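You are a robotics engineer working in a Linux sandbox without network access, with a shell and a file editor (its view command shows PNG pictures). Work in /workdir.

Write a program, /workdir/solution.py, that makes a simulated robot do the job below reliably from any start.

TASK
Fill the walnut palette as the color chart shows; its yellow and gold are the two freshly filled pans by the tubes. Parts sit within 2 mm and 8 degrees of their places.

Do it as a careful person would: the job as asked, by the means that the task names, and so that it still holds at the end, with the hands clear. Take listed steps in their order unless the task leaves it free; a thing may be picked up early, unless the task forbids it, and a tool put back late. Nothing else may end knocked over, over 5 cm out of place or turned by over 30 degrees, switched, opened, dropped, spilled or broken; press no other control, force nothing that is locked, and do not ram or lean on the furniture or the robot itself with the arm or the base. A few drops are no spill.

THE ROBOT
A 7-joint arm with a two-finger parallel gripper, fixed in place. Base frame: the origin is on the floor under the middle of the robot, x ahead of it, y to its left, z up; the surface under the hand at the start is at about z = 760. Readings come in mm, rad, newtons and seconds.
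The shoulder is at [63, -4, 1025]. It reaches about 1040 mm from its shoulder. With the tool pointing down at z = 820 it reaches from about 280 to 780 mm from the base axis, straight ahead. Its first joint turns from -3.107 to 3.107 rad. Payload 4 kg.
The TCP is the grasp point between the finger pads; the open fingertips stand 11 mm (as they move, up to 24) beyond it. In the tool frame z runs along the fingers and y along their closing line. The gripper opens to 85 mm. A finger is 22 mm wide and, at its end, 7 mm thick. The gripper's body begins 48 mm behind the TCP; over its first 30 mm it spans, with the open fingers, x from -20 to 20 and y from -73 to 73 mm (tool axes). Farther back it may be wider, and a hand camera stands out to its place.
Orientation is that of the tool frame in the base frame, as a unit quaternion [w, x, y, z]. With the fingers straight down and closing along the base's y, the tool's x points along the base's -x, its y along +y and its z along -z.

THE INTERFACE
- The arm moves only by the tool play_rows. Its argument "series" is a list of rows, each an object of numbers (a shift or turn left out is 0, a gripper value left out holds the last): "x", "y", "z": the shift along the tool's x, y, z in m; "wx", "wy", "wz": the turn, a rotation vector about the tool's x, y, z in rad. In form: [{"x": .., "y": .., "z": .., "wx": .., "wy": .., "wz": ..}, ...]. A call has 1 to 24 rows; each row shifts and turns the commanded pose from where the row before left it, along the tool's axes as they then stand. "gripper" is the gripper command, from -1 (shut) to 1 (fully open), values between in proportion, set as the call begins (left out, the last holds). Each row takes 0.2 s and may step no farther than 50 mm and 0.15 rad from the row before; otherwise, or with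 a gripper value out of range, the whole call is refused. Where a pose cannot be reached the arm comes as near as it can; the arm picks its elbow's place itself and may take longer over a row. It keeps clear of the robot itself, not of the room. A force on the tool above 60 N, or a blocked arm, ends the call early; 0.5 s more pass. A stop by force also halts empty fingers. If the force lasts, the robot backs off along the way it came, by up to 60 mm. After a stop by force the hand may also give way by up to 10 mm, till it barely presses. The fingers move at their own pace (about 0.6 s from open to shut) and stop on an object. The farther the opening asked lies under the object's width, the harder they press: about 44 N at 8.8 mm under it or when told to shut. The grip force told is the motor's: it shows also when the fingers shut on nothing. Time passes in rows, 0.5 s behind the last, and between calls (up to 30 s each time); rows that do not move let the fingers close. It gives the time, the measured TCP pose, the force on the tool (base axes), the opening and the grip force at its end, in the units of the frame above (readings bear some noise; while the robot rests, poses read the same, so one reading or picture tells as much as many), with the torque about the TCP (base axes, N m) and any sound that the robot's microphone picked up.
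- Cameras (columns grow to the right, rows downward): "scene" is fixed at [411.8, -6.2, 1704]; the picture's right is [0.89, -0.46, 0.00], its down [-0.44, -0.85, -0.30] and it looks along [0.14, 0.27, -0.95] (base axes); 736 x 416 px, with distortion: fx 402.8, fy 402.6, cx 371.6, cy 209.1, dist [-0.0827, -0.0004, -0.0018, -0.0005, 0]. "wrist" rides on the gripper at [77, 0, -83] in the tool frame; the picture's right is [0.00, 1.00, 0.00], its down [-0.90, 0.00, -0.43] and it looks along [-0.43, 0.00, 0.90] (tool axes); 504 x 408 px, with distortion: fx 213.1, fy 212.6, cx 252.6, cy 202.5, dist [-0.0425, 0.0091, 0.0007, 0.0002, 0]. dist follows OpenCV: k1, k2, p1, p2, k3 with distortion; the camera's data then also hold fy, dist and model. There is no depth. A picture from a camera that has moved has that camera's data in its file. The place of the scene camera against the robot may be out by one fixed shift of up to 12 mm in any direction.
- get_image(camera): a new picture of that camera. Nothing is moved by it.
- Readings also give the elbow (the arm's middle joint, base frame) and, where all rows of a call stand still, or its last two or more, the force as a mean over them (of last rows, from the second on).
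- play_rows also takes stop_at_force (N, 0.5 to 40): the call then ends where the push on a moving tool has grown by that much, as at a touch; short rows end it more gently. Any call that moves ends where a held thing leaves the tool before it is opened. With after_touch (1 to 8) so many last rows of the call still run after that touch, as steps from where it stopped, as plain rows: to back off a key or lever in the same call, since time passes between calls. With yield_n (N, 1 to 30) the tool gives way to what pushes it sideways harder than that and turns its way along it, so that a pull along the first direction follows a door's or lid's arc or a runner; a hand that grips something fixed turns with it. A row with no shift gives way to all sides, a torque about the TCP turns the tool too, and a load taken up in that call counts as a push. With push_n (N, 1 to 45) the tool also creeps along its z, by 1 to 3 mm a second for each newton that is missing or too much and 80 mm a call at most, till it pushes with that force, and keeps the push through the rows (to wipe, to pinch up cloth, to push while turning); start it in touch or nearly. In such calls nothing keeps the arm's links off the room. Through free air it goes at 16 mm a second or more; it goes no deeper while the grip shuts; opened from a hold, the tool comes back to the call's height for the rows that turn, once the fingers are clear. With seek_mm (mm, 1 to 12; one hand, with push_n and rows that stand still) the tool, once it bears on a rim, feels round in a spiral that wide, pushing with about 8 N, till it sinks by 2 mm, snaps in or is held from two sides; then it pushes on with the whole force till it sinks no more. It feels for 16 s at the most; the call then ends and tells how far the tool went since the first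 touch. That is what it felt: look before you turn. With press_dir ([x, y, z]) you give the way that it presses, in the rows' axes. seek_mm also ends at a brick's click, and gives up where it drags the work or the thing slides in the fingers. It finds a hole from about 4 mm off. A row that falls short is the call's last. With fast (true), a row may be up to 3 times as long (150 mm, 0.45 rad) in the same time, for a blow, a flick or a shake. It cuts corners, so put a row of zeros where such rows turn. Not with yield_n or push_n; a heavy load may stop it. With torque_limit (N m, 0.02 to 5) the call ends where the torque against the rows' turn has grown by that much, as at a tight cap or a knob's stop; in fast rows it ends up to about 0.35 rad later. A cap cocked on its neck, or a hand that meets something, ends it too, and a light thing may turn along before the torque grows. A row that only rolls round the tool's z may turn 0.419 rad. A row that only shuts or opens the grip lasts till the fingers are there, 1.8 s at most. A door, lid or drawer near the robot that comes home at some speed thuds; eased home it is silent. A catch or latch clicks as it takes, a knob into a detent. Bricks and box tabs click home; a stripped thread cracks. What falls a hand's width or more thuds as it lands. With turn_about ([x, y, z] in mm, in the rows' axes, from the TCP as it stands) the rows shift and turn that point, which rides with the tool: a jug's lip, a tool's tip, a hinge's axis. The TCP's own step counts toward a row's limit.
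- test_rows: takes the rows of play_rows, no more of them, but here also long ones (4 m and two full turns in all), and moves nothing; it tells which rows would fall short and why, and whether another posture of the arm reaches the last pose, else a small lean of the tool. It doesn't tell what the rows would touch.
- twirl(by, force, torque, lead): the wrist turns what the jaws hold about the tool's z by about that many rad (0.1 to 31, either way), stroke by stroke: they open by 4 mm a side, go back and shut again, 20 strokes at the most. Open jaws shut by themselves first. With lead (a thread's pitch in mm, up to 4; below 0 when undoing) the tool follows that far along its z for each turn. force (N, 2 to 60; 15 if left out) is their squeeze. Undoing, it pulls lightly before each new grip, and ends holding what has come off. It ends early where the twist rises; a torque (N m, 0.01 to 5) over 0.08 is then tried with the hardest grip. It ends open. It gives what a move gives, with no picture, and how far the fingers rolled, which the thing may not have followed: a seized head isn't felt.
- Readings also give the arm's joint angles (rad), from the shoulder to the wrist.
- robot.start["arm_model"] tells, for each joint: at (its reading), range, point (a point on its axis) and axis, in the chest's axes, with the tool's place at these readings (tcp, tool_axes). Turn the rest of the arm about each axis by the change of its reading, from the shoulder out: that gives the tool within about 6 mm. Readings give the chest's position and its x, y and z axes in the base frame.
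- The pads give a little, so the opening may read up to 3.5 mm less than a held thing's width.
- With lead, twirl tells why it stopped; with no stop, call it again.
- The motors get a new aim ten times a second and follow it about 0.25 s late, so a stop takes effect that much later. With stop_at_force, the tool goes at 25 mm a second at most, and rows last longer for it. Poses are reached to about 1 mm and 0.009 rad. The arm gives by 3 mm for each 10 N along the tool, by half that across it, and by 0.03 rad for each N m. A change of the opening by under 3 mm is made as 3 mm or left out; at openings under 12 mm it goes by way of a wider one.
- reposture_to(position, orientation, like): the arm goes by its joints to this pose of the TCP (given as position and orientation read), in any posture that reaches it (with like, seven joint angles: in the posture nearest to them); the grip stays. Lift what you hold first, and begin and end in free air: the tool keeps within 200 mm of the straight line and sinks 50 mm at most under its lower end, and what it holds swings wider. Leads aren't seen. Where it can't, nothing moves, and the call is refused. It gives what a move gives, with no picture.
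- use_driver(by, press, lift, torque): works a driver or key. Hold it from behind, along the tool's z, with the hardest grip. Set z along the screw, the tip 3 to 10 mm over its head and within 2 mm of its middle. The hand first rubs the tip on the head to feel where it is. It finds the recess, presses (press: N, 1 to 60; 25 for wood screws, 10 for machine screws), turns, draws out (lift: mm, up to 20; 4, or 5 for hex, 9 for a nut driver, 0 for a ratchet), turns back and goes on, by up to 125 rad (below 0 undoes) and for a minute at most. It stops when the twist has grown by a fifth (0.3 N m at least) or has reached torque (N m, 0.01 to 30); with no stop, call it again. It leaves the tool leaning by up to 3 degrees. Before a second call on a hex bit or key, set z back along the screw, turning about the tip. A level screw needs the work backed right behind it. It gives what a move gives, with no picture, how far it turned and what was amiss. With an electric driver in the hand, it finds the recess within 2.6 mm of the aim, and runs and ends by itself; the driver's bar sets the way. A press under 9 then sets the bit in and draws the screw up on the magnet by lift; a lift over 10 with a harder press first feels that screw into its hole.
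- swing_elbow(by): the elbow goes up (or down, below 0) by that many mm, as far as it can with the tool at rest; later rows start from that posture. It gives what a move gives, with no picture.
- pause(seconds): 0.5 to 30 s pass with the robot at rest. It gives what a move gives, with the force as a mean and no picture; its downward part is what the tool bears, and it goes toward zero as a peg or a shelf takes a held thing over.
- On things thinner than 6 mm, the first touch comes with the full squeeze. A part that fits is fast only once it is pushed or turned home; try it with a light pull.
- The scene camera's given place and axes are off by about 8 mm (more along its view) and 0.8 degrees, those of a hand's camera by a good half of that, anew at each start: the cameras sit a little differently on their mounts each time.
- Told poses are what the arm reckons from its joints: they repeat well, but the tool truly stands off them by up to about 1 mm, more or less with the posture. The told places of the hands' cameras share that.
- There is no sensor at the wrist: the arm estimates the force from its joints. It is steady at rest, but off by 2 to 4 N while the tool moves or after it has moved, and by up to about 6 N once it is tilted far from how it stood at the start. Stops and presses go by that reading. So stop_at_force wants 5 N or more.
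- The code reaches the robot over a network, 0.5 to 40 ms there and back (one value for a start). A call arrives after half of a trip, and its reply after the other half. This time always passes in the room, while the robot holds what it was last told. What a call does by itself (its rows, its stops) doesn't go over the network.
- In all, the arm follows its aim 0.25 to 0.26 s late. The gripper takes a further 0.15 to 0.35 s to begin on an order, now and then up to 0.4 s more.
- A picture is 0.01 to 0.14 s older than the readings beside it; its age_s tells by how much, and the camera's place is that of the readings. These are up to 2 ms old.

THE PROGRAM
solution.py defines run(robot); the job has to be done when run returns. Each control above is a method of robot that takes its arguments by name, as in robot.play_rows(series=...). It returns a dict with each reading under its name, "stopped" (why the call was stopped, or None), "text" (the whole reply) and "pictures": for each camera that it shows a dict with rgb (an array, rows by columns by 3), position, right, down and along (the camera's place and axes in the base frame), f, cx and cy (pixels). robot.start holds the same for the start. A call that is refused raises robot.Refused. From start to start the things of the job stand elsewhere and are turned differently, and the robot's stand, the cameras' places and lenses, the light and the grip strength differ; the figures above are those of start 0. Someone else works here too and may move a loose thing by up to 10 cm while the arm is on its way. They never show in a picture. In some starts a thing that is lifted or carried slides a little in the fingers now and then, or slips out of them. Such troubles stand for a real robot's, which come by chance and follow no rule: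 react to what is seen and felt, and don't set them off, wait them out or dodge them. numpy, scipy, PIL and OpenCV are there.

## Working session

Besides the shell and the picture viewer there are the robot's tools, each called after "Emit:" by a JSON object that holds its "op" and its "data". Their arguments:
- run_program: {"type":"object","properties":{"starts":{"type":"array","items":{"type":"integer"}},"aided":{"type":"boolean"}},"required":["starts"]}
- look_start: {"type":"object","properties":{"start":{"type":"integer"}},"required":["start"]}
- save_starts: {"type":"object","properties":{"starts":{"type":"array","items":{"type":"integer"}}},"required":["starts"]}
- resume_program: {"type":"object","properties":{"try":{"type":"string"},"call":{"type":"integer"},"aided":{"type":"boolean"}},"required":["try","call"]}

Start 0 reads:
t: 0.0
position: [433.8, 327.3, 1055.8]
orientation: [0.0, 0.0, 1.0, 0.0]
wrist_force: [0.0, 0.0, 0.0]
torque: [0.0, 0.0, 0.0]
gripper_width: 85.1
gripper_force: 0.0
joint angles: [0.7, 0.456, -0.026, 1.236, 0.012, 1.45, 2.416]
elbow: [204.8, 115.0, 1403.0]
chest position: [-0.0, -0.1, 1024.6]
chest axes: [[1.0, 0.0004, 0.0], [-0.0004, 1.0, 0.0], [0.0, 0.0, 1.0]]
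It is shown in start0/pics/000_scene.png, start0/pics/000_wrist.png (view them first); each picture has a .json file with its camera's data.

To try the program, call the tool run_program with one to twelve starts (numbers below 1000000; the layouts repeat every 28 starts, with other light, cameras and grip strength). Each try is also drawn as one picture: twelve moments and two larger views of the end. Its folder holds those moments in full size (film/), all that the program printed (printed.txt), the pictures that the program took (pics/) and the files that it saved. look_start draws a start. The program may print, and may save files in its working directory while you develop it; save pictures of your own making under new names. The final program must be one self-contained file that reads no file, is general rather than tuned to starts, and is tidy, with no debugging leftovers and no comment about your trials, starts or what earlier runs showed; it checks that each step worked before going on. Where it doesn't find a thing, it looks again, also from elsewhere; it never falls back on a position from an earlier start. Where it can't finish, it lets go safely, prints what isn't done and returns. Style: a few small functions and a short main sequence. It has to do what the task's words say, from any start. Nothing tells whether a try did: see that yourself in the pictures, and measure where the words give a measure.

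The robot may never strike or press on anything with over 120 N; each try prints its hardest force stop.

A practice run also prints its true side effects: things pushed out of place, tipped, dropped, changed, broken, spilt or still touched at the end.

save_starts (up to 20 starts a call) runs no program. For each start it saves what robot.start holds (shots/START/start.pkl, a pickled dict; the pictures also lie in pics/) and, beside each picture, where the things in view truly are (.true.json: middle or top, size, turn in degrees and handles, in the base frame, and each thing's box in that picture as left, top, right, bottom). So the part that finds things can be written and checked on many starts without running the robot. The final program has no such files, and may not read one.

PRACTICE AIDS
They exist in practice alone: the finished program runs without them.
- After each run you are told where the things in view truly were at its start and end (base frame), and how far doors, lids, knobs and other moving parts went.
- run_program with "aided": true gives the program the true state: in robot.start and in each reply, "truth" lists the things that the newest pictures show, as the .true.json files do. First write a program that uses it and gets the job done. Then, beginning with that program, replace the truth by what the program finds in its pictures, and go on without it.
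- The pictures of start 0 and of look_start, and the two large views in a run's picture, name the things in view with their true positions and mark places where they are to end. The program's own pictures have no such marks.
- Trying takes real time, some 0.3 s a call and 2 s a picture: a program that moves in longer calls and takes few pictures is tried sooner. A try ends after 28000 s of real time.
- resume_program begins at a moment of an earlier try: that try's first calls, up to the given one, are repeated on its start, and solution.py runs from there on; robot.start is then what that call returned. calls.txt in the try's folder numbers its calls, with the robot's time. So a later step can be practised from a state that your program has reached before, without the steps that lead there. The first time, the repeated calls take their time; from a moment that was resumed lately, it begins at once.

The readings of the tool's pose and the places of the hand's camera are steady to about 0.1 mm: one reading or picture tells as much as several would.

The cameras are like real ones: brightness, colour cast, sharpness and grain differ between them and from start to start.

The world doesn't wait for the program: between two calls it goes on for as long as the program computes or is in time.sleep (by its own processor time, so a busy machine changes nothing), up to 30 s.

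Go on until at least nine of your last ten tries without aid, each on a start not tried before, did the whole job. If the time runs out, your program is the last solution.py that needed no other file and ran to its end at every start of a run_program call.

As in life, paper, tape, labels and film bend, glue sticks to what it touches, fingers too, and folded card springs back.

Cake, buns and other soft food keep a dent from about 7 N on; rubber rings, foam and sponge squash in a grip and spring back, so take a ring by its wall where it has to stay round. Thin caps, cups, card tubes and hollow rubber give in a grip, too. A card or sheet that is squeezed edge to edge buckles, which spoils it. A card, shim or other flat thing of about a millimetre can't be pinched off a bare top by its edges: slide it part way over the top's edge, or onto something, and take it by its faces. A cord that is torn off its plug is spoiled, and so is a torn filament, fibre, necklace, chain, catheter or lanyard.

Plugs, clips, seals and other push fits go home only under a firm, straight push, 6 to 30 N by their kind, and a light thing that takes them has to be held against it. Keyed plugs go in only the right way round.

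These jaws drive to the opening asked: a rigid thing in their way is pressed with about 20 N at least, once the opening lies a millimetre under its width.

```bash
cd /workdir; ls -laR . | head -50; cat start0/pics/*.json
```

```text
.:
total 16
drwxr-xr-x  4 agent agent 4096 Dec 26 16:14 .
drwxr-xr-x 22 root  root  4096 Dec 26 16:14 ..
drwxr-xr-x  2 agent agent 4096 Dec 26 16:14 pics
drwxr-xr-x  3 agent agent 4096 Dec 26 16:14 start0

./pics:
total 8
drwxr-xr-x 2 agent agent 4096 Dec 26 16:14 .
drwxr-xr-x 4 agent agent 4096 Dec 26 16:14 ..

./start0:
total 12
drwxr-xr-x 3 agent agent 4096 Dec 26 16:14 .
drwxr-xr-x 4 agent agent 4096 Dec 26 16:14 ..
drwxr-xr-x 2 agent agent 4096 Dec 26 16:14 pics

./start0/pics:
total 848
drwxr-xr-x 2 agent agent   4096 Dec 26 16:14 .
drwxr-xr-x 3 agent agent   4096 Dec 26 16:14 ..
-rw-r--r-- 1 agent agent    276 Jan  1  1970 000_scene.json
-rw-r--r-- 1 agent agent 505961 Jan  1  1970 000_scene.png
-rw-r--r-- 1 agent agent    272 Jan  1  1970 000_wrist.json
-rw-r--r-- 1 agent agent 343016 Jan  1  1970 000_wrist.png
{"position": [411.8, -6.2, 1704.0], "right": [0.8895, -0.4569, 0.0], "down": [-0.4358, -0.8484, -0.3004], "along": [0.1372, 0.2672, -0.9538], "f": 402.8, "cx": 371.6, "cy": 209.1, "fy": 402.6, "dist": [-0.0827, -0.0004, -0.0018, -0.0005, 0], "model": "radial", "age_s": 0.033}{"position": [356.3, 327.3, 1138.1], "right": [0.0015, 1.0, 0.0002], "down": [0.9031, -0.0015, 0.4294], "along": [0.4294, -0.0005, -0.9031], "f": 213.1, "cx": 252.6, "cy": 202.5, "fy": 212.6, "dist": [-0.0425, 0.0091, 0.0007, 0.0002, 0], "model": "radial", "age_s": 0.052}
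```

View /workdir/start0/pics/000_scene.png

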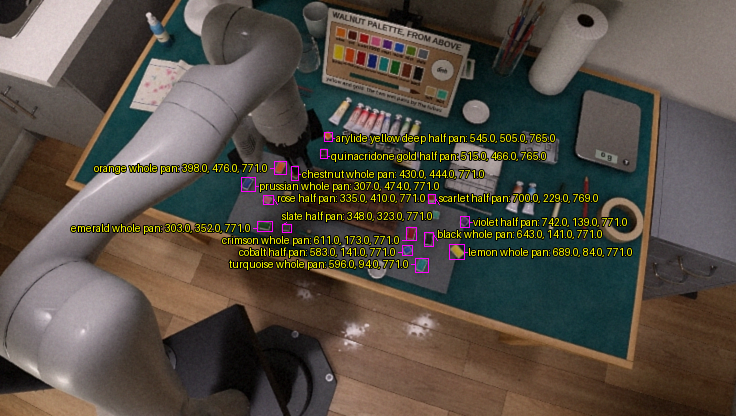

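View /workdir/start0/pics/000_wrist.png

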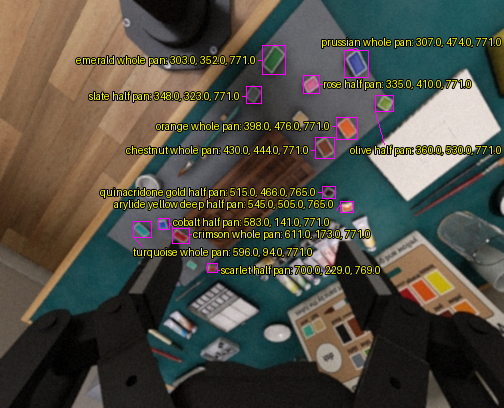

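Emit:
{"op": "save_starts", "data": {"starts": [0,1,2,3,4,5,6,7,8,9,10,11,12,13]}}

```text
shots/0: start.pkl, pics/000_scene.true.json, pics/000_wrist.true.json
shots/1: start.pkl, pics/000_scene.true.json, pics/000_wrist.true.json
shots/2: start.pkl, pics/000_scene.true.json, pics/000_wrist.true.json
shots/3: start.pkl, pics/000_scene.true.json, pics/000_wrist.true.json
shots/4: start.pkl, pics/000_scene.true.json, pics/000_wrist.true.json
shots/5: start.pkl, pics/000_scene.true.json, pics/000_wrist.true.json
shots/6: start.pkl, pics/000_scene.true.json, pics/000_wrist.true.json
shots/7: start.pkl, pics/000_scene.true.json, pics/000_wrist.true.json
shots/8: start.pkl, pics/000_scene.true.json, pics/000_wrist.true.json
shots/9: start.pkl, pics/000_scene.true.json, pics/000_wrist.true.json
shots/10: start.pkl, pics/000_scene.true.json, pics/000_wrist.true.json
shots/11: start.pkl, pics/000_scene.true.json, pics/000_wrist.true.json
shots/12: start.pkl, pics/000_scene.true.json, pics/000_wrist.true.json
shots/13: start.pkl, pics/000_scene.true.json, pics/000_wrist.true.json
```

```bash
cd /workdir; ls -R shots | head -40; nproc; free -g; python3 -c "import cv2, scipy, numpy; print(cv2.__version__, scipy.__version__, numpy.__version__)"; pip list 2>/dev/null
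```

```text
shots:
0
1
10
11
12
13
2
3
4
5
6
7
8
9

shots/0:
pics
start.pkl

shots/0/pics:
000_scene.json
000_scene.png
000_scene.true.json
000_wrist.json
000_wrist.png
000_wrist.true.json

shots/1:
pics
start.pkl

shots/1/pics:
000_scene.json
000_scene.png
000_scene.true.json
000_wrist.json
000_wrist.png
000_wrist.true.json

2
               total        used        free      shared  buff/cache   available
Mem:               3           0           3           0           0           3
Swap:              0           0           0
4.12.0 1.16.1 2.3.5
```

```bash
cd /workdir; cat shots/0/pics/000_scene.true.json; echo; cat shots/0/pics/000_wrist.true.json; python3 -c "
import pickle
s=pickle.load(open('shots/0/start.pkl','rb'))
for k,v in s.items():
    if k=='pictures':
        for c,p in v.items(): print(c,{a:(b if a!='rgb' else b.shape) for a,b in p.items()})
    else: print(k,v)
"
python3 -c "
import cv2
a=cv2.imread('shots/0/pics/000_scene.png');cv2.imwrite('/tmp/a.png',cv2.resize(a,None,fx=2.5,fy=2.5,interpolation=cv2.INTER_CUBIC))
a=cv2.imread('shots/0/pics/000_wrist.png');cv2.imwrite('/tmp/b.png',cv2.resize(a,None,fx=2.5,fy=2.5,interpolation=cv2.INTER_CUBIC))"
```

```text
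{"time_s": 0.0, "things": [{"name": "arylide yellow deep half pan", "centre": [545.0, 505.0, 765.0], "size": [19.0, 16.0, 10.0], "yaw": 105.0, "tilt": 0, "foot_top_z": [760.0, 770.0], "box": [324, 132, 332, 141]}, {"name": "quinacridone gold half pan", "centre": [515.0, 466.0, 765.0], "size": [19.0, 16.0, 10.0], "yaw": 61.0, "tilt": 0, "foot_top_z": [760.0, 770.0], "box": [320, 149, 327, 158]}, {"name": "scarlet half pan", "centre": [700.0, 229.0, 769.0], "size": [19.0, 16.0, 10.0], "yaw": -119.0, "tilt": 24, "foot_top_z": [760.0, 778.0], "box": [428, 194, 435, 203]}, {"name": "rose half pan", "centre": [335.0, 410.0, 771.0], "size": [19.0, 16.0, 10.0], "yaw": 125.0, "tilt": 0, "foot_top_z": [766.0, 776.0], "box": [263, 195, 273, 204]}, {"name": "violet half pan", "centre": [742.0, 139.0, 771.0], "size": [19.0, 16.0, 10.0], "yaw": 20.0, "tilt": 0, "foot_top_z": [766.0, 776.0], "box": [460, 216, 469, 227]}, {"name": "cobalt half pan", "centre": [583.0, 141.0, 771.0], "size": [19.0, 16.0, 10.0], "yaw": 5.0, "tilt": 0, "foot_top_z": [766.0, 776.0], "box": [402, 245, 412, 255]}, {"name": "olive half pan", "centre": [360.0, 530.0, 771.0], "size": [19.0, 16.0, 10.0], "yaw": 64.0, "tilt": 0, "foot_top_z": [766.0, 776.0]}, {"name": "slate half pan", "centre": [348.0, 323.0, 771.0], "size": [19.0, 16.0, 10.0], "yaw": 146.0, "tilt": 0, "foot_top_z": [766.0, 776.0], "box": [282, 224, 291, 232]}, {"name": "lemon whole pan", "centre": [689.0, 84.0, 771.0], "size": [30.0, 19.0, 10.0], "yaw": -77.0, "tilt": 0, "foot_top_z": [766.0, 776.0], "box": [449, 244, 464, 259]}, {"name": "orange whole pan", "centre": [398.0, 476.0, 771.0], "size": [30.0, 19.0, 10.0], "yaw": 42.0, "tilt": 0, "foot_top_z": [766.0, 776.0], "box": [274, 161, 286, 174]}, {"name": "crimson whole pan", "centre": [611.0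, 173.0, 771.0], "size": [30.0, 19.0, 10.0], "yaw": 48.0, "tilt": 0, "foot_top_z": [766.0, 776.0], "box": [406, 227, 416, 240]}, {"name": "prussian whole pan", "centre": [307.0, 474.0, 771.0], "size": [30.0, 19.0, 10.0], "yaw": 38.0, "tilt": 0, "foot_top_z": [766.0, 776.0], "box": [241, 177, 255, 191]}, {"name": "turquoise whole pan", "centre": [596.0, 94.0, 771.0], "size": [30.0, 19.0, 10.0], "yaw": 37.0, "tilt": 0, "foot_top_z": [766.0, 776.0], "box": [415, 258, 428, 272]}, {"name": "emerald whole pan", "centre": [303.0, 352.0, 771.0], "size": [30.0, 19.0, 10.0], "yaw": -37.0, "tilt": 0, "foot_top_z": [766.0, 776.0], "box": [257, 221, 272, 231]}, {"name": "chestnut whole pan", "centre": [430.0, 444.0, 771.0], "size": [30.0, 19.0, 10.0], "yaw": 36.0, "tilt": 0, "foot_top_z": [766.0, 776.0], "box": [291, 166, 298, 180]}, {"name": "black whole pan", "centre": [643.0, 141.0, 771.0], "size": [30.0, 19.0, 10.0], "yaw": 54.0, "tilt": 0, "foot_top_z": [766.0, 776.0], "box": [424, 232, 433, 246]}]}
{"time_s": 0.0, "things": [{"name": "arylide yellow deep half pan", "centre": [545.0, 505.0, 765.0], "size": [19.0, 16.0, 10.0], "yaw": 105.0, "tilt": 0, "foot_top_z": [760.0, 770.0], "box": [340, 201, 353, 212]}, {"name": "quinacridone gold half pan", "centre": [515.0, 466.0, 765.0], "size": [19.0, 16.0, 10.0], "yaw": 61.0, "tilt": 0, "foot_top_z": [760.0, 770.0], "box": [322, 186, 335, 198]}, {"name": "scarlet half pan", "centre": [700.0, 229.0, 769.0], "size": [19.0, 16.0, 10.0], "yaw": -119.0, "tilt": 24, "foot_top_z": [760.0, 778.0], "box": [207, 263, 217, 272]}, {"name": "rose half pan", "centre": [335.0, 410.0, 771.0], "size": [19.0, 16.0, 10.0], "yaw": 125.0, "tilt": 0, "foot_top_z": [766.0, 776.0], "box": [303, 75, 319, 93]}, {"name": "violet half pan", "centre": [742.0, 139.0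, 771.0], "size": [19.0, 16.0, 10.0], "yaw": 20.0, "tilt": 0, "foot_top_z": [766.0, 776.0]}, {"name": "cobalt half pan", "centre": [583.0, 141.0, 771.0], "size": [19.0, 16.0, 10.0], "yaw": 5.0, "tilt": 0, "foot_top_z": [766.0, 776.0], "box": [158, 218, 169, 229]}, {"name": "olive half pan", "centre": [360.0, 530.0, 771.0], "size": [19.0, 16.0, 10.0], "yaw": 64.0, "tilt": 0, "foot_top_z": [766.0, 776.0], "box": [375, 95, 393, 111]}, {"name": "slate half pan", "centre": [348.0, 323.0, 771.0], "size": [19.0, 16.0, 10.0], "yaw": 146.0, "tilt": 0, "foot_top_z": [766.0, 776.0], "box": [246, 86, 261, 103]}, {"name": "lemon whole pan", "centre": [689.0, 84.0, 771.0], "size": [30.0, 19.0, 10.0], "yaw": -77.0, "tilt": 0, "foot_top_z": [766.0, 776.0]}, {"name": "orange whole pan", "centre": [398.0, 476.0, 771.0], "size": [30.0, 19.0, 10.0], "yaw": 42.0, "tilt": 0, "foot_top_z": [766.0, 776.0], "box": [336, 117, 357, 139]}, {"name": "crimson whole pan", "centre": [611.0, 173.0, 771.0], "size": [30.0, 19.0, 10.0], "yaw": 48.0, "tilt": 0, "foot_top_z": [766.0, 776.0], "box": [172, 228, 189, 243]}, {"name": "prussian whole pan", "centre": [307.0, 474.0, 771.0], "size": [30.0, 19.0, 10.0], "yaw": 38.0, "tilt": 0, "foot_top_z": [766.0, 776.0], "box": [344, 50, 368, 77]}, {"name": "turquoise whole pan", "centre": [596.0, 94.0, 771.0], "size": [30.0, 19.0, 10.0], "yaw": 37.0, "tilt": 0, "foot_top_z": [766.0, 776.0], "box": [133, 221, 151, 237]}, {"name": "emerald whole pan", "centre": [303.0, 352.0, 771.0], "size": [30.0, 19.0, 10.0], "yaw": -37.0, "tilt": 0, "foot_top_z": [766.0, 776.0], "box": [262, 45, 285, 74]}, {"name": "chestnut whole pan", "centre": [430.0, 444.0, 771.0], "size": [30.0, 19.0, 10.0], "yaw": 36.0, "tilt": 0, "foot_top_z": [766.0, 776.0], "box": [315, 137, 334, 158]},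 {"name": "black whole pan", "centre": [643.0, 141.0, 771.0], "size": [30.0, 19.0, 10.0], "yaw": 54.0, "tilt": 0, "foot_top_z": [766.0, 776.0]}]}stopped None
text t: 0.0
position: [433.8, 327.3, 1055.8]
orientation: [0.0, 0.0, 1.0, 0.0]
wrist_force: [0.0, 0.0, 0.0]
torque: [0.0, 0.0, 0.0]
gripper_width: 85.1
gripper_force: 0.0
joint angles: [0.7, 0.456, -0.026, 1.236, 0.012, 1.45, 2.416]
elbow: [204.8, 115.0, 1403.0]
chest position: [-0.0, -0.1, 1024.6]
chest axes: [[1.0, 0.0004, 0.0], [-0.0004, 1.0, 0.0], [0.0, 0.0, 1.0]]
t 0.0
position [433.8, 327.3, 1055.8]
orientation [0.0, 0.0, 1.0, 0.0]
wrist_force [0.0, 0.0, 0.0]
torque [0.0, 0.0, 0.0]
gripper_width 85.1
gripper_force 0.0
joint angles [0.7, 0.456, -0.026, 1.236, 0.012, 1.45, 2.416]
elbow [204.8, 115.0, 1403.0]
chest position [-0.0, -0.1, 1024.6]
chest axes [[1.0, 0.0004, 0.0], [-0.0004, 1.0, 0.0], [0.0, 0.0, 1.0]]
scene {'position': array([ 411.8,   -6.2, 1704. ]), 'right': array([ 0.8895, -0.4569,  0.    ]), 'down': array([-0.4358, -0.8484, -0.3004]), 'along': array([ 0.1372,  0.2672, -0.9538]), 'f': 402.8, 'cx': 371.6, 'cy': 209.1, 'fy': 402.6, 'dist': array([-0.0827, -0.0004, -0.0018, -0.0005,  0.    ]), 'model': 'radial', 'age_s': 0.033, 'rgb': (416, 736, 3)}
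wrist {'position': array([ 356.3,  327.3, 1138.1]), 'right': array([1.5e-03, 1.0e+00, 2.0e-04]), 'down': array([ 0.9031, -0.0015,  0.4294]), 'along': array([ 4.294e-01, -5.000e-04, -9.031e-01]), 'f': 213.1, 'cx': 252.6, 'cy': 202.5, 'fy': 212.6, 'dist': array([-0.0425,  0.0091,  0.0007,  0.0002,  0.    ]), 'model': 'radial', 'age_s': 0.052, 'rgb': (408, 504, 3)}
arm_model {'at': [0.70023, 0.45518, -0.0267, 1.23569, 0.01204, 1.45072, 2.41554], 'range': [[-3.05433, 3.05433], [-2.19911, 2.19911], [-3.05433, 3.05433], [0.03491, 2.53073], [-3.05433, 3.05433], [-2.04204, 2.04204], [-3.05433, 3.05433]], 'point': [[60.0, 0.0, -128.4], [63.5, -4.1, 0.0], [138.3, 50.6, 189.0], [204.8, 115.0, 378.0], [355.3, 257.1, 353.2], [433.9, 327.0, 340.5], [433.8, 327.1, 173.1]], 'axis': [[0.0, 0.0, 1.0], [-0.6444, 0.7647, 0.0], [-0.3361, -0.2833, -0.8982], [-0.6626, 0.7489, 0.0118], [-0.7427, -0.6589, 0.1195], [-0.6637, 0.748, -0.0002], [-0.0003, 0.0, 1.0]], 'slides': [False, False, False, False, False, False, False], 'tcp': [433.9, 327.1, 31.0], 'tool_axes': [[-1.0, 0.0004, -0.0003], [0.0004, 1.0, 0.0], [0.0003, 0.0, -1.0]]}
```

View /tmp/a.png

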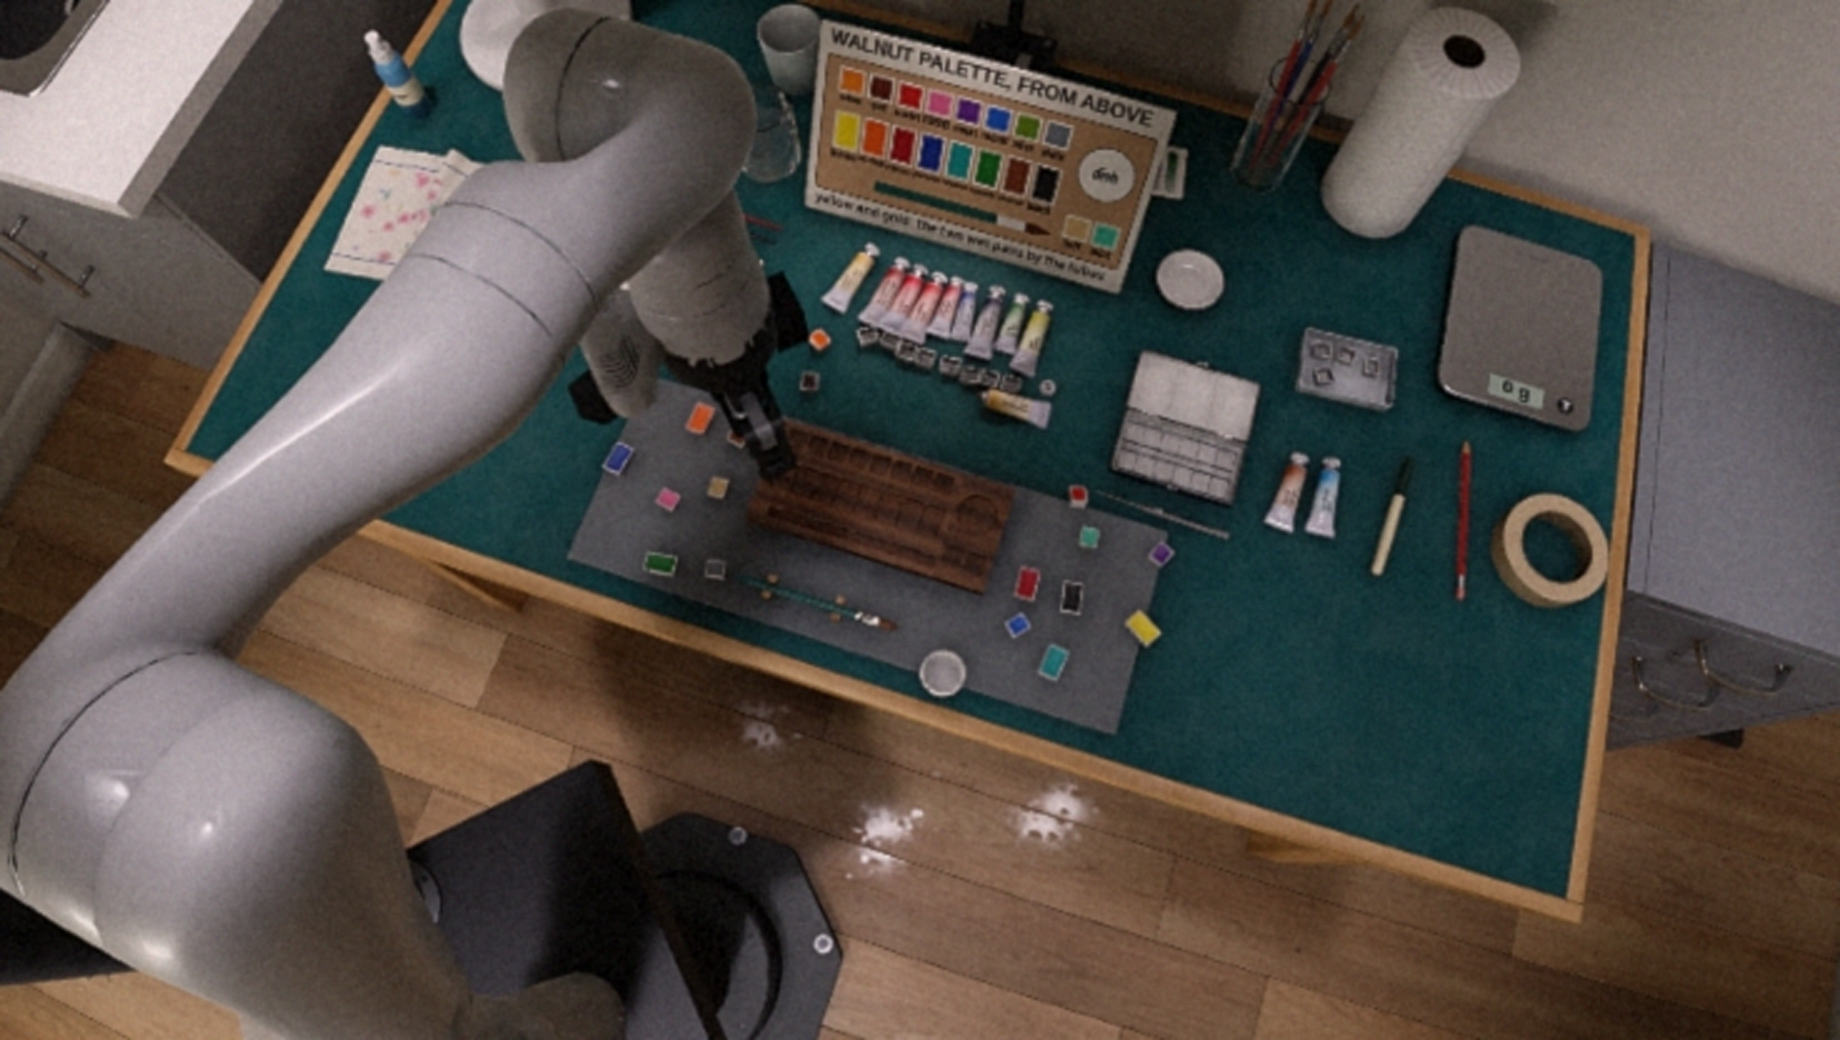

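View /tmp/b.png

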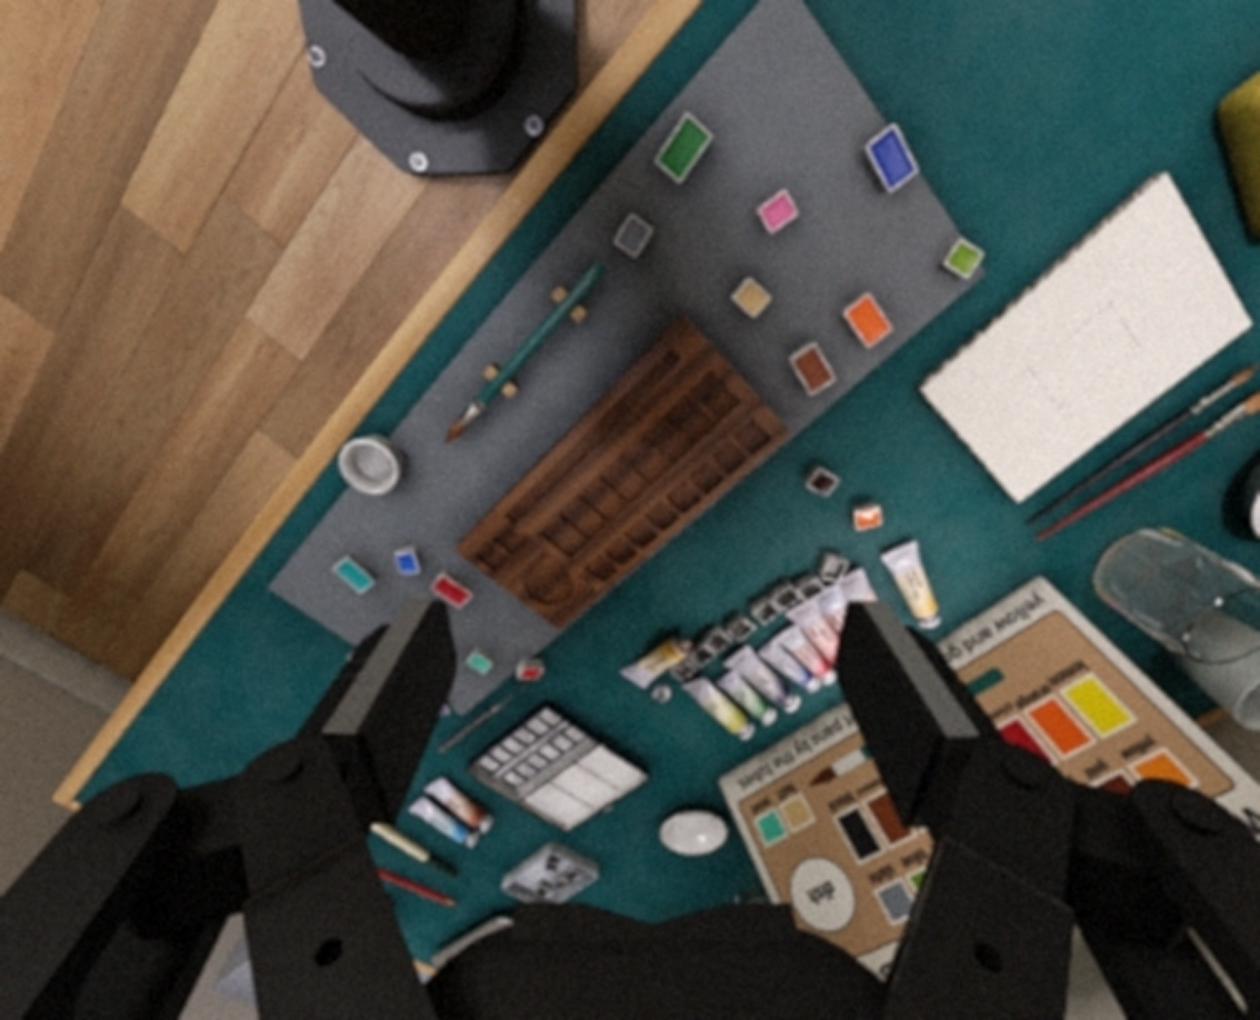

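```bash
cd /workdir; python3 -c "
import cv2, numpy as np
for k in range(3):
    ims=[cv2.resize(cv2.imread(f'shots/{i}/pics/000_scene.png'),None,fx=1.35,fy=1.35,interpolation=cv2.INTER_CUBIC) for i in range(1+4*k,5+4*k)]
    cv2.imwrite(f'/tmp/m{k}.png',np.vstack([np.hstack(ims[:2]),np.hstack(ims[2:])]))
import pickle
for i in range(14):
    s=pickle.load(open(f'shots/{i}/start.pkl','rb'))
    print(i,s['position'],s['orientation'],s['joint angles'],s['chest position'],s['pictures']['scene']['position'],s['pictures']['scene']['along'],s['pictures']['scene']['f'],s['pictures']['wrist']['f'],s['pictures']['wrist']['position']-s['position'])
"
```

```text
0 [433.8, 327.3, 1055.8] [0.0, 0.0, 1.0, 0.0] [0.7, 0.456, -0.026, 1.236, 0.012, 1.45, 2.416] [-0.0, -0.1, 1024.6] [ 411.8   -6.2 1704. ] [ 0.1372  0.2672 -0.9538] 402.8 213.1 [-77.5   0.   82.3]
1 [484.4, -2.4, 1066.5] [0.0, -0.001, 1.0, -0.001] [2.276, -0.78, 1.452, 1.496, 0.784, 1.709, 2.405] [-0.0, -0.2, 1025.0] [ 253.9  163.5 1719.3] [ 0.304   0.1439 -0.9418] 502.8 213.1 [-76.8  -0.5  81.9]
2 [534.0, -100.1, 1005.3] [0.0, -0.001, 1.0, 0.001] [0.237, 0.508, 0.73, 1.428, -0.34, 1.335, -2.632] [-0.1, -0.2, 1024.9] [ 197.4  262.6 1717.2] [ 0.3779 -0.0819 -0.9222] 476.5 213.1 [-77.4  -0.1  82.2]
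3 [324.8, 325.4, 1056.5] [0.0, 0.0, 1.0, 0.0] [0.888, 0.269, 0.005, 1.508, -0.002, 1.365, 2.258] [-0.1, -0.1, 1024.9] [ 243.1  270.4 1765.6] [ 0.1874 -0.0014 -0.9823] 496.0 213.1 [-77.4  -0.4  82.4]
4 [363.1, 282.3, 1088.4] [0.001, 0.0, 1.0, 0.0] [0.653, 0.25, -0.126, 1.436, 0.031, 1.457, 2.365] [0.1, -0.0, 1024.7] [ 447.2  286.2 1771. ] [ 0.146  -0.0531 -0.9879] 486.2 213.1 [-77.4  -0.5  81.9]
5 [286.7, 360.2, 1037.5] [0.001, 0.0, 1.0, 0.001] [0.976, 0.293, -0.044, 1.536, 0.014, 1.311, 2.122] [-0.2, 0.0, 1024.7] [ 375.8   -8.1 1706.6] [ 0.1867  0.2456 -0.9512] 419.6 213.1 [-77.   -0.7  82.1]
6 [449.7, 96.1, 1056.4] [0.0, 0.001, 1.0, 0.0] [-0.525, 0.429, -1.136, 1.539, 0.393, 1.424, 2.506] [0.1, 0.2, 1024.8] [ -50.7 -552.1 1389.6] [ 0.5636  0.5719 -0.596 ] 527.0 213.1 [-76.7  -0.5  82.4]
7 [276.2, -339.3, 1014.3] [0.0, 0.0, 1.0, -0.001] [-0.986, 0.255, 0.026, 1.665, -0.007, 1.22, -2.128] [0.0, -0.1, 1024.6] [ 309.5  -41.1 1767.2] [ 0.0797 -0.2236 -0.9714] 432.3 213.1 [-77.1   0.   82.2]
8 [302.6, 312.2, 1092.3] [0.0, 0.0, 1.0, 0.0] [0.908, 0.199, 0.002, 1.485, 0.0, 1.457, 2.236] [-0.1, -0.1, 1024.7] [ 660.1  -14.5 1706.2] [-0.1123  0.2769 -0.9543] 452.8 213.1 [-77.2   0.4  82.2]
9 [453.5, 73.6, 1041.1] [-0.001, 0.0, 1.0, -0.001] [-0.579, 0.438, -1.126, 1.58, 0.401, 1.381, 2.555] [0.1, 0.1, 1024.9] [  71.2  223.9 1724.9] [ 0.3563  0.0012 -0.9344] 488.0 213.1 [-77.1  -0.3  82.7]
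10 [442.1, 126.5, 1072.4] [0.0, 0.0, 1.0, 0.0] [-0.443, 0.421, -1.136, 1.494, 0.38, 1.47, 2.443] [-0.0, -0.1, 1024.9] [ -76.2 -619.6 1429. ] [ 0.5689  0.5373 -0.6226] 515.1 213.1 [-76.8   0.8  82.4]
11 [335.3, 314.4, 1028.7] [0.0, -0.001, 1.0, 0.0] [0.846, 0.281, -0.002, 1.583, 0.0, 1.278, 2.295] [-0.0, -0.0, 1024.7] [ 659.5 -192.3 1622.9] [-0.22    0.4436 -0.8688] 507.2 213.1 [-76.9   0.2  82.2]
12 [200.5, 413.9, 1051.1] [0.0, 0.0, 1.0, 0.001] [1.22, 0.312, -0.028, 1.464, 0.009, 1.363, 1.894] [-0.0, -0.1, 1024.8] [ 422.5  171.6 1767.8] [ 0.2039  0.0401 -0.9782] 527.1 213.1 [-76.6  -0.3  82.7]
13 [525.0, 140.3, 1083.5] [0.0, 0.0, 1.0, 0.0] [-0.131, 0.522, -0.766, 1.182, 0.353, 1.567, 2.576] [-0.1, 0.3, 1024.7] [ 241.5  239.4 1725.7] [ 0.2932 -0.0185 -0.9559] 474.0 213.1 [-77.4   0.2  82.3]
```

View /tmp/m0.png

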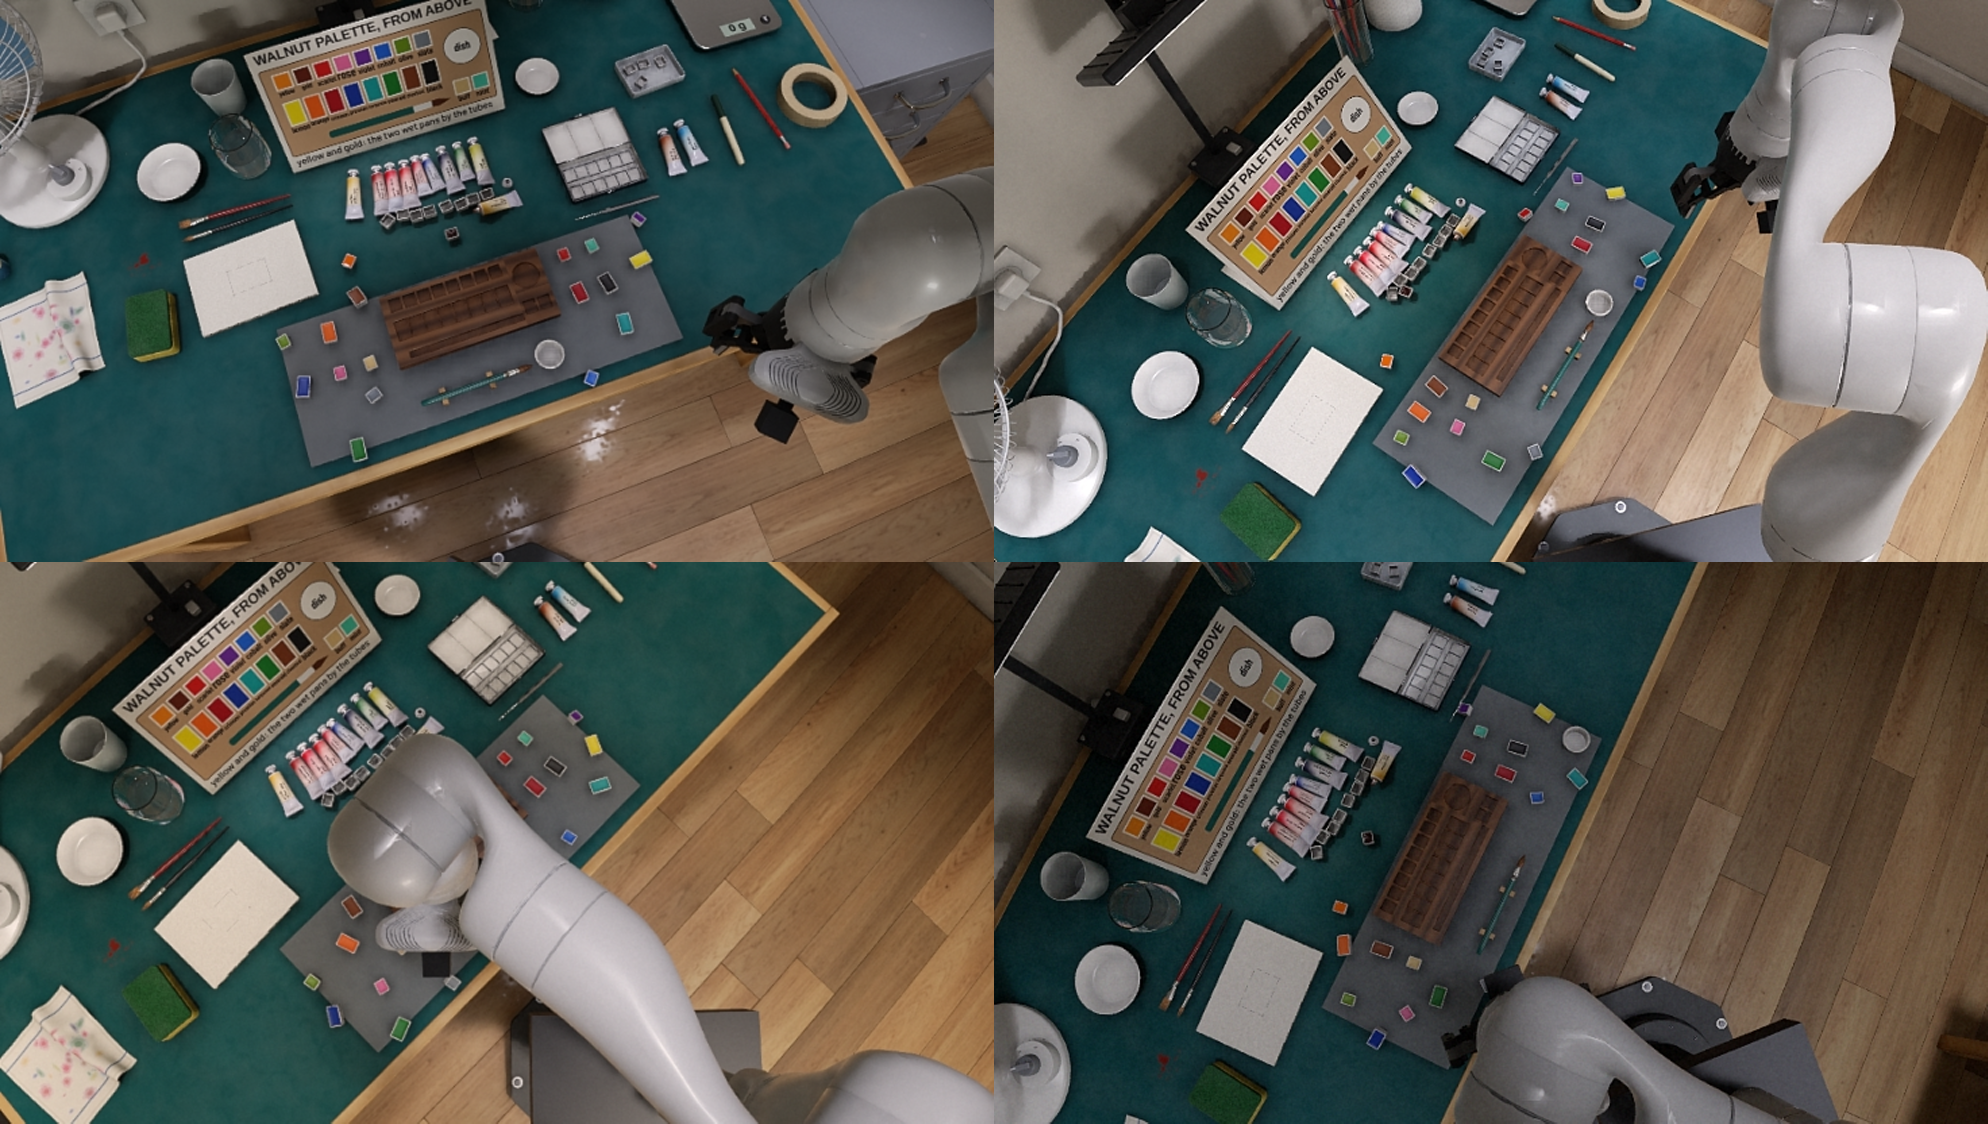

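View /tmp/m1.png

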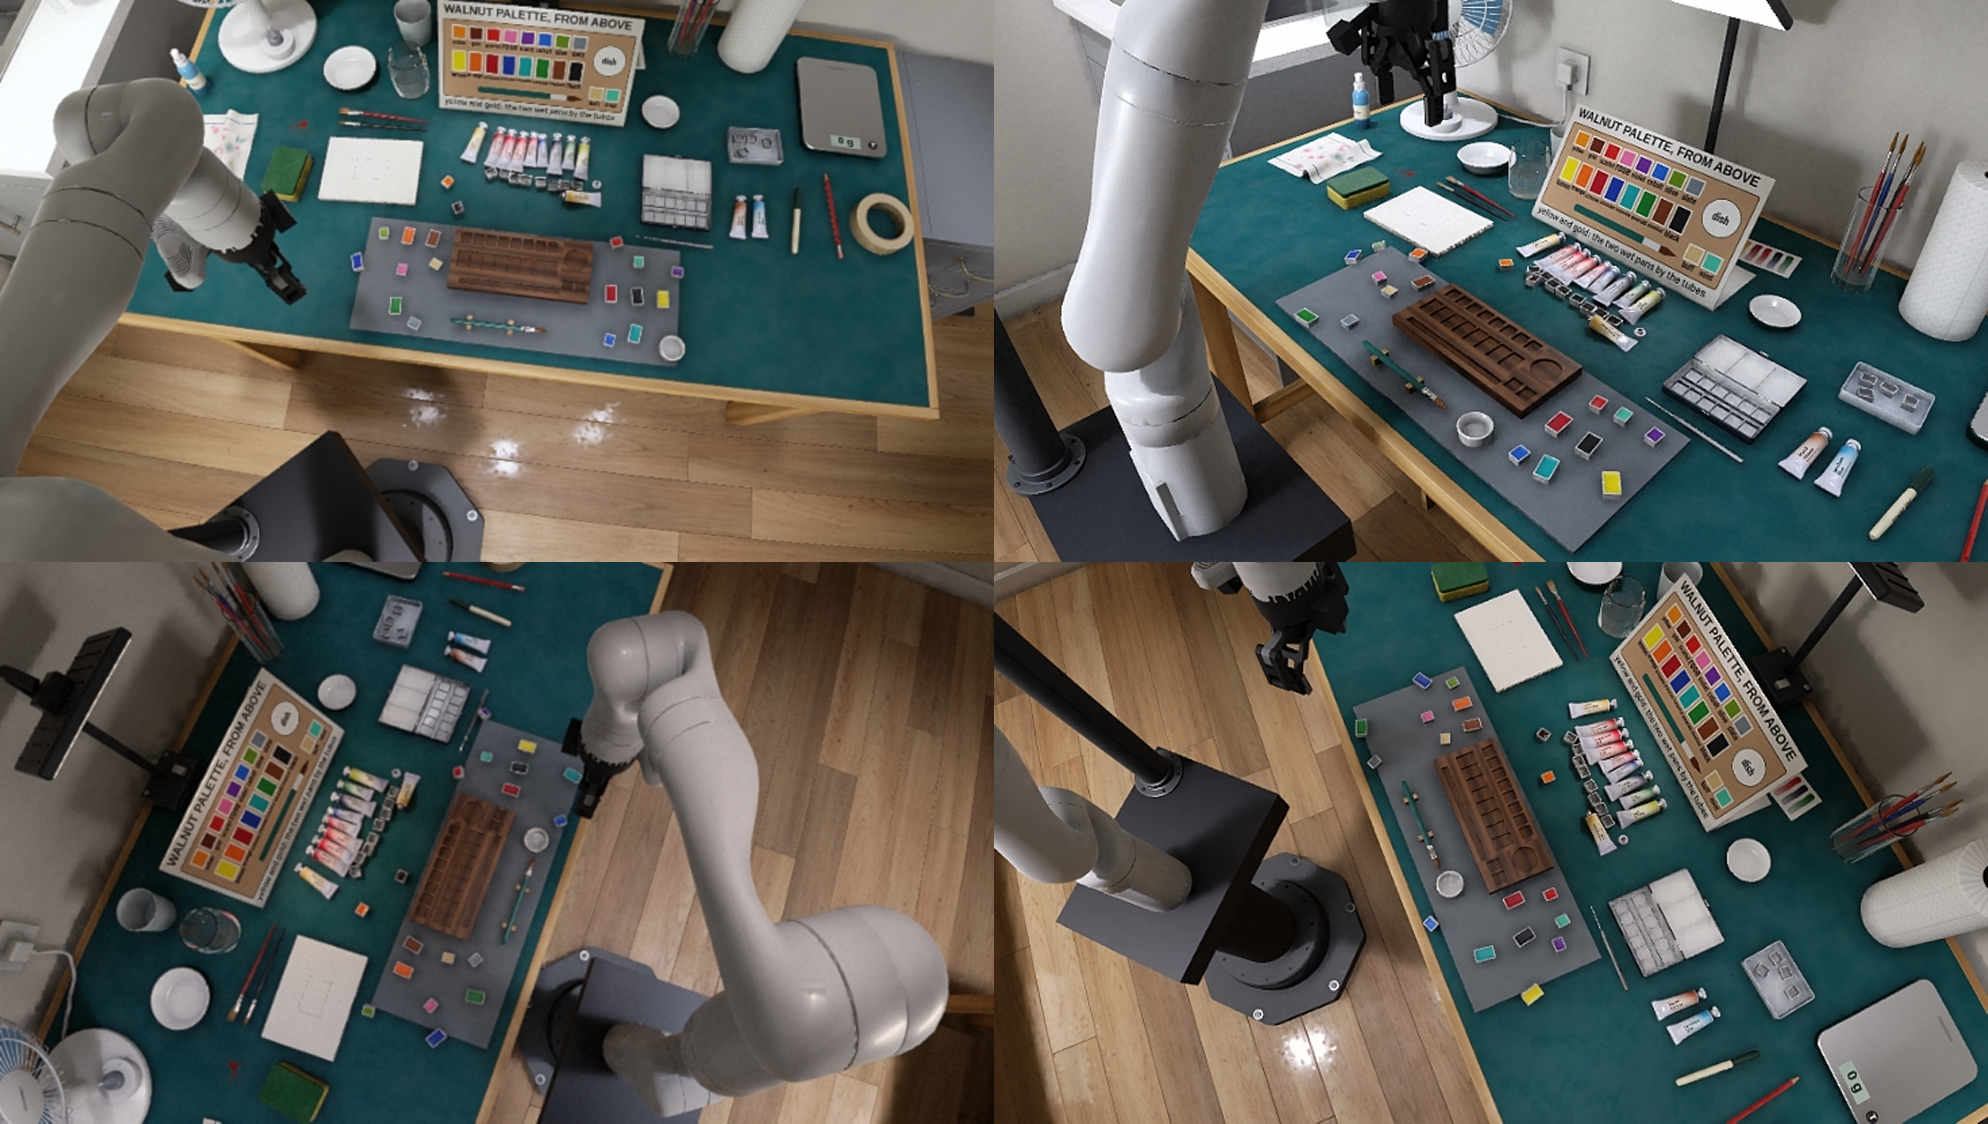

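Emit:
{"op": "look_start", "data": {"start": 1}}

```text
t: 0.0
position: [484.4, -2.4, 1066.5]
orientation: [0.0, -0.001, 1.0, -0.001]
wrist_force: [0.0, 0.0, 0.0]
torque: [0.0, 0.0, 0.0]
gripper_width: 85.2
gripper_force: 0.0
joint angles: [2.276, -0.78, 1.452, 1.496, 0.784, 1.709, 2.405]
elbow: [256.9, -215.0, 1328.1]
chest position: [-0.0, -0.2, 1025.0]
chest axes: [[1.0, 0.0004, 0.0], [-0.0004, 1.0, 0.0], [0.0, 0.0, 1.0]]
pictures: runs/002_start1/pics/000_scene.png, runs/002_start1/pics/000_wrist.png
```

Emit:
{"op": "save_starts", "data": {"starts": [14,15,16,17,18,19,20,21,22,23,24,25,26,27]}}

```text
shots/14: start.pkl, pics/000_scene.true.json, pics/000_wrist.true.json
shots/15: start.pkl, pics/000_scene.true.json, pics/000_wrist.true.json
shots/16: start.pkl, pics/000_scene.true.json, pics/000_wrist.true.json
shots/17: start.pkl, pics/000_scene.true.json, pics/000_wrist.true.json
shots/18: start.pkl, pics/000_scene.true.json, pics/000_wrist.true.json
shots/19: start.pkl, pics/000_scene.true.json, pics/000_wrist.true.json
shots/20: start.pkl, pics/000_scene.true.json, pics/000_wrist.true.json
shots/21: start.pkl, pics/000_scene.true.json, pics/000_wrist.true.json
shots/22: start.pkl, pics/000_scene.true.json, pics/000_wrist.true.json
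shots/23: start.pkl, pics/000_scene.true.json, pics/000_wrist.true.json
shots/24: start.pkl, pics/000_scene.true.json, pics/000_wrist.true.json
shots/25: start.pkl, pics/000_scene.true.json, pics/000_wrist.true.json
shots/26: start.pkl, pics/000_scene.true.json, pics/000_wrist.true.json
shots/27: start.pkl, pics/000_scene.true.json, pics/000_wrist.true.json
```

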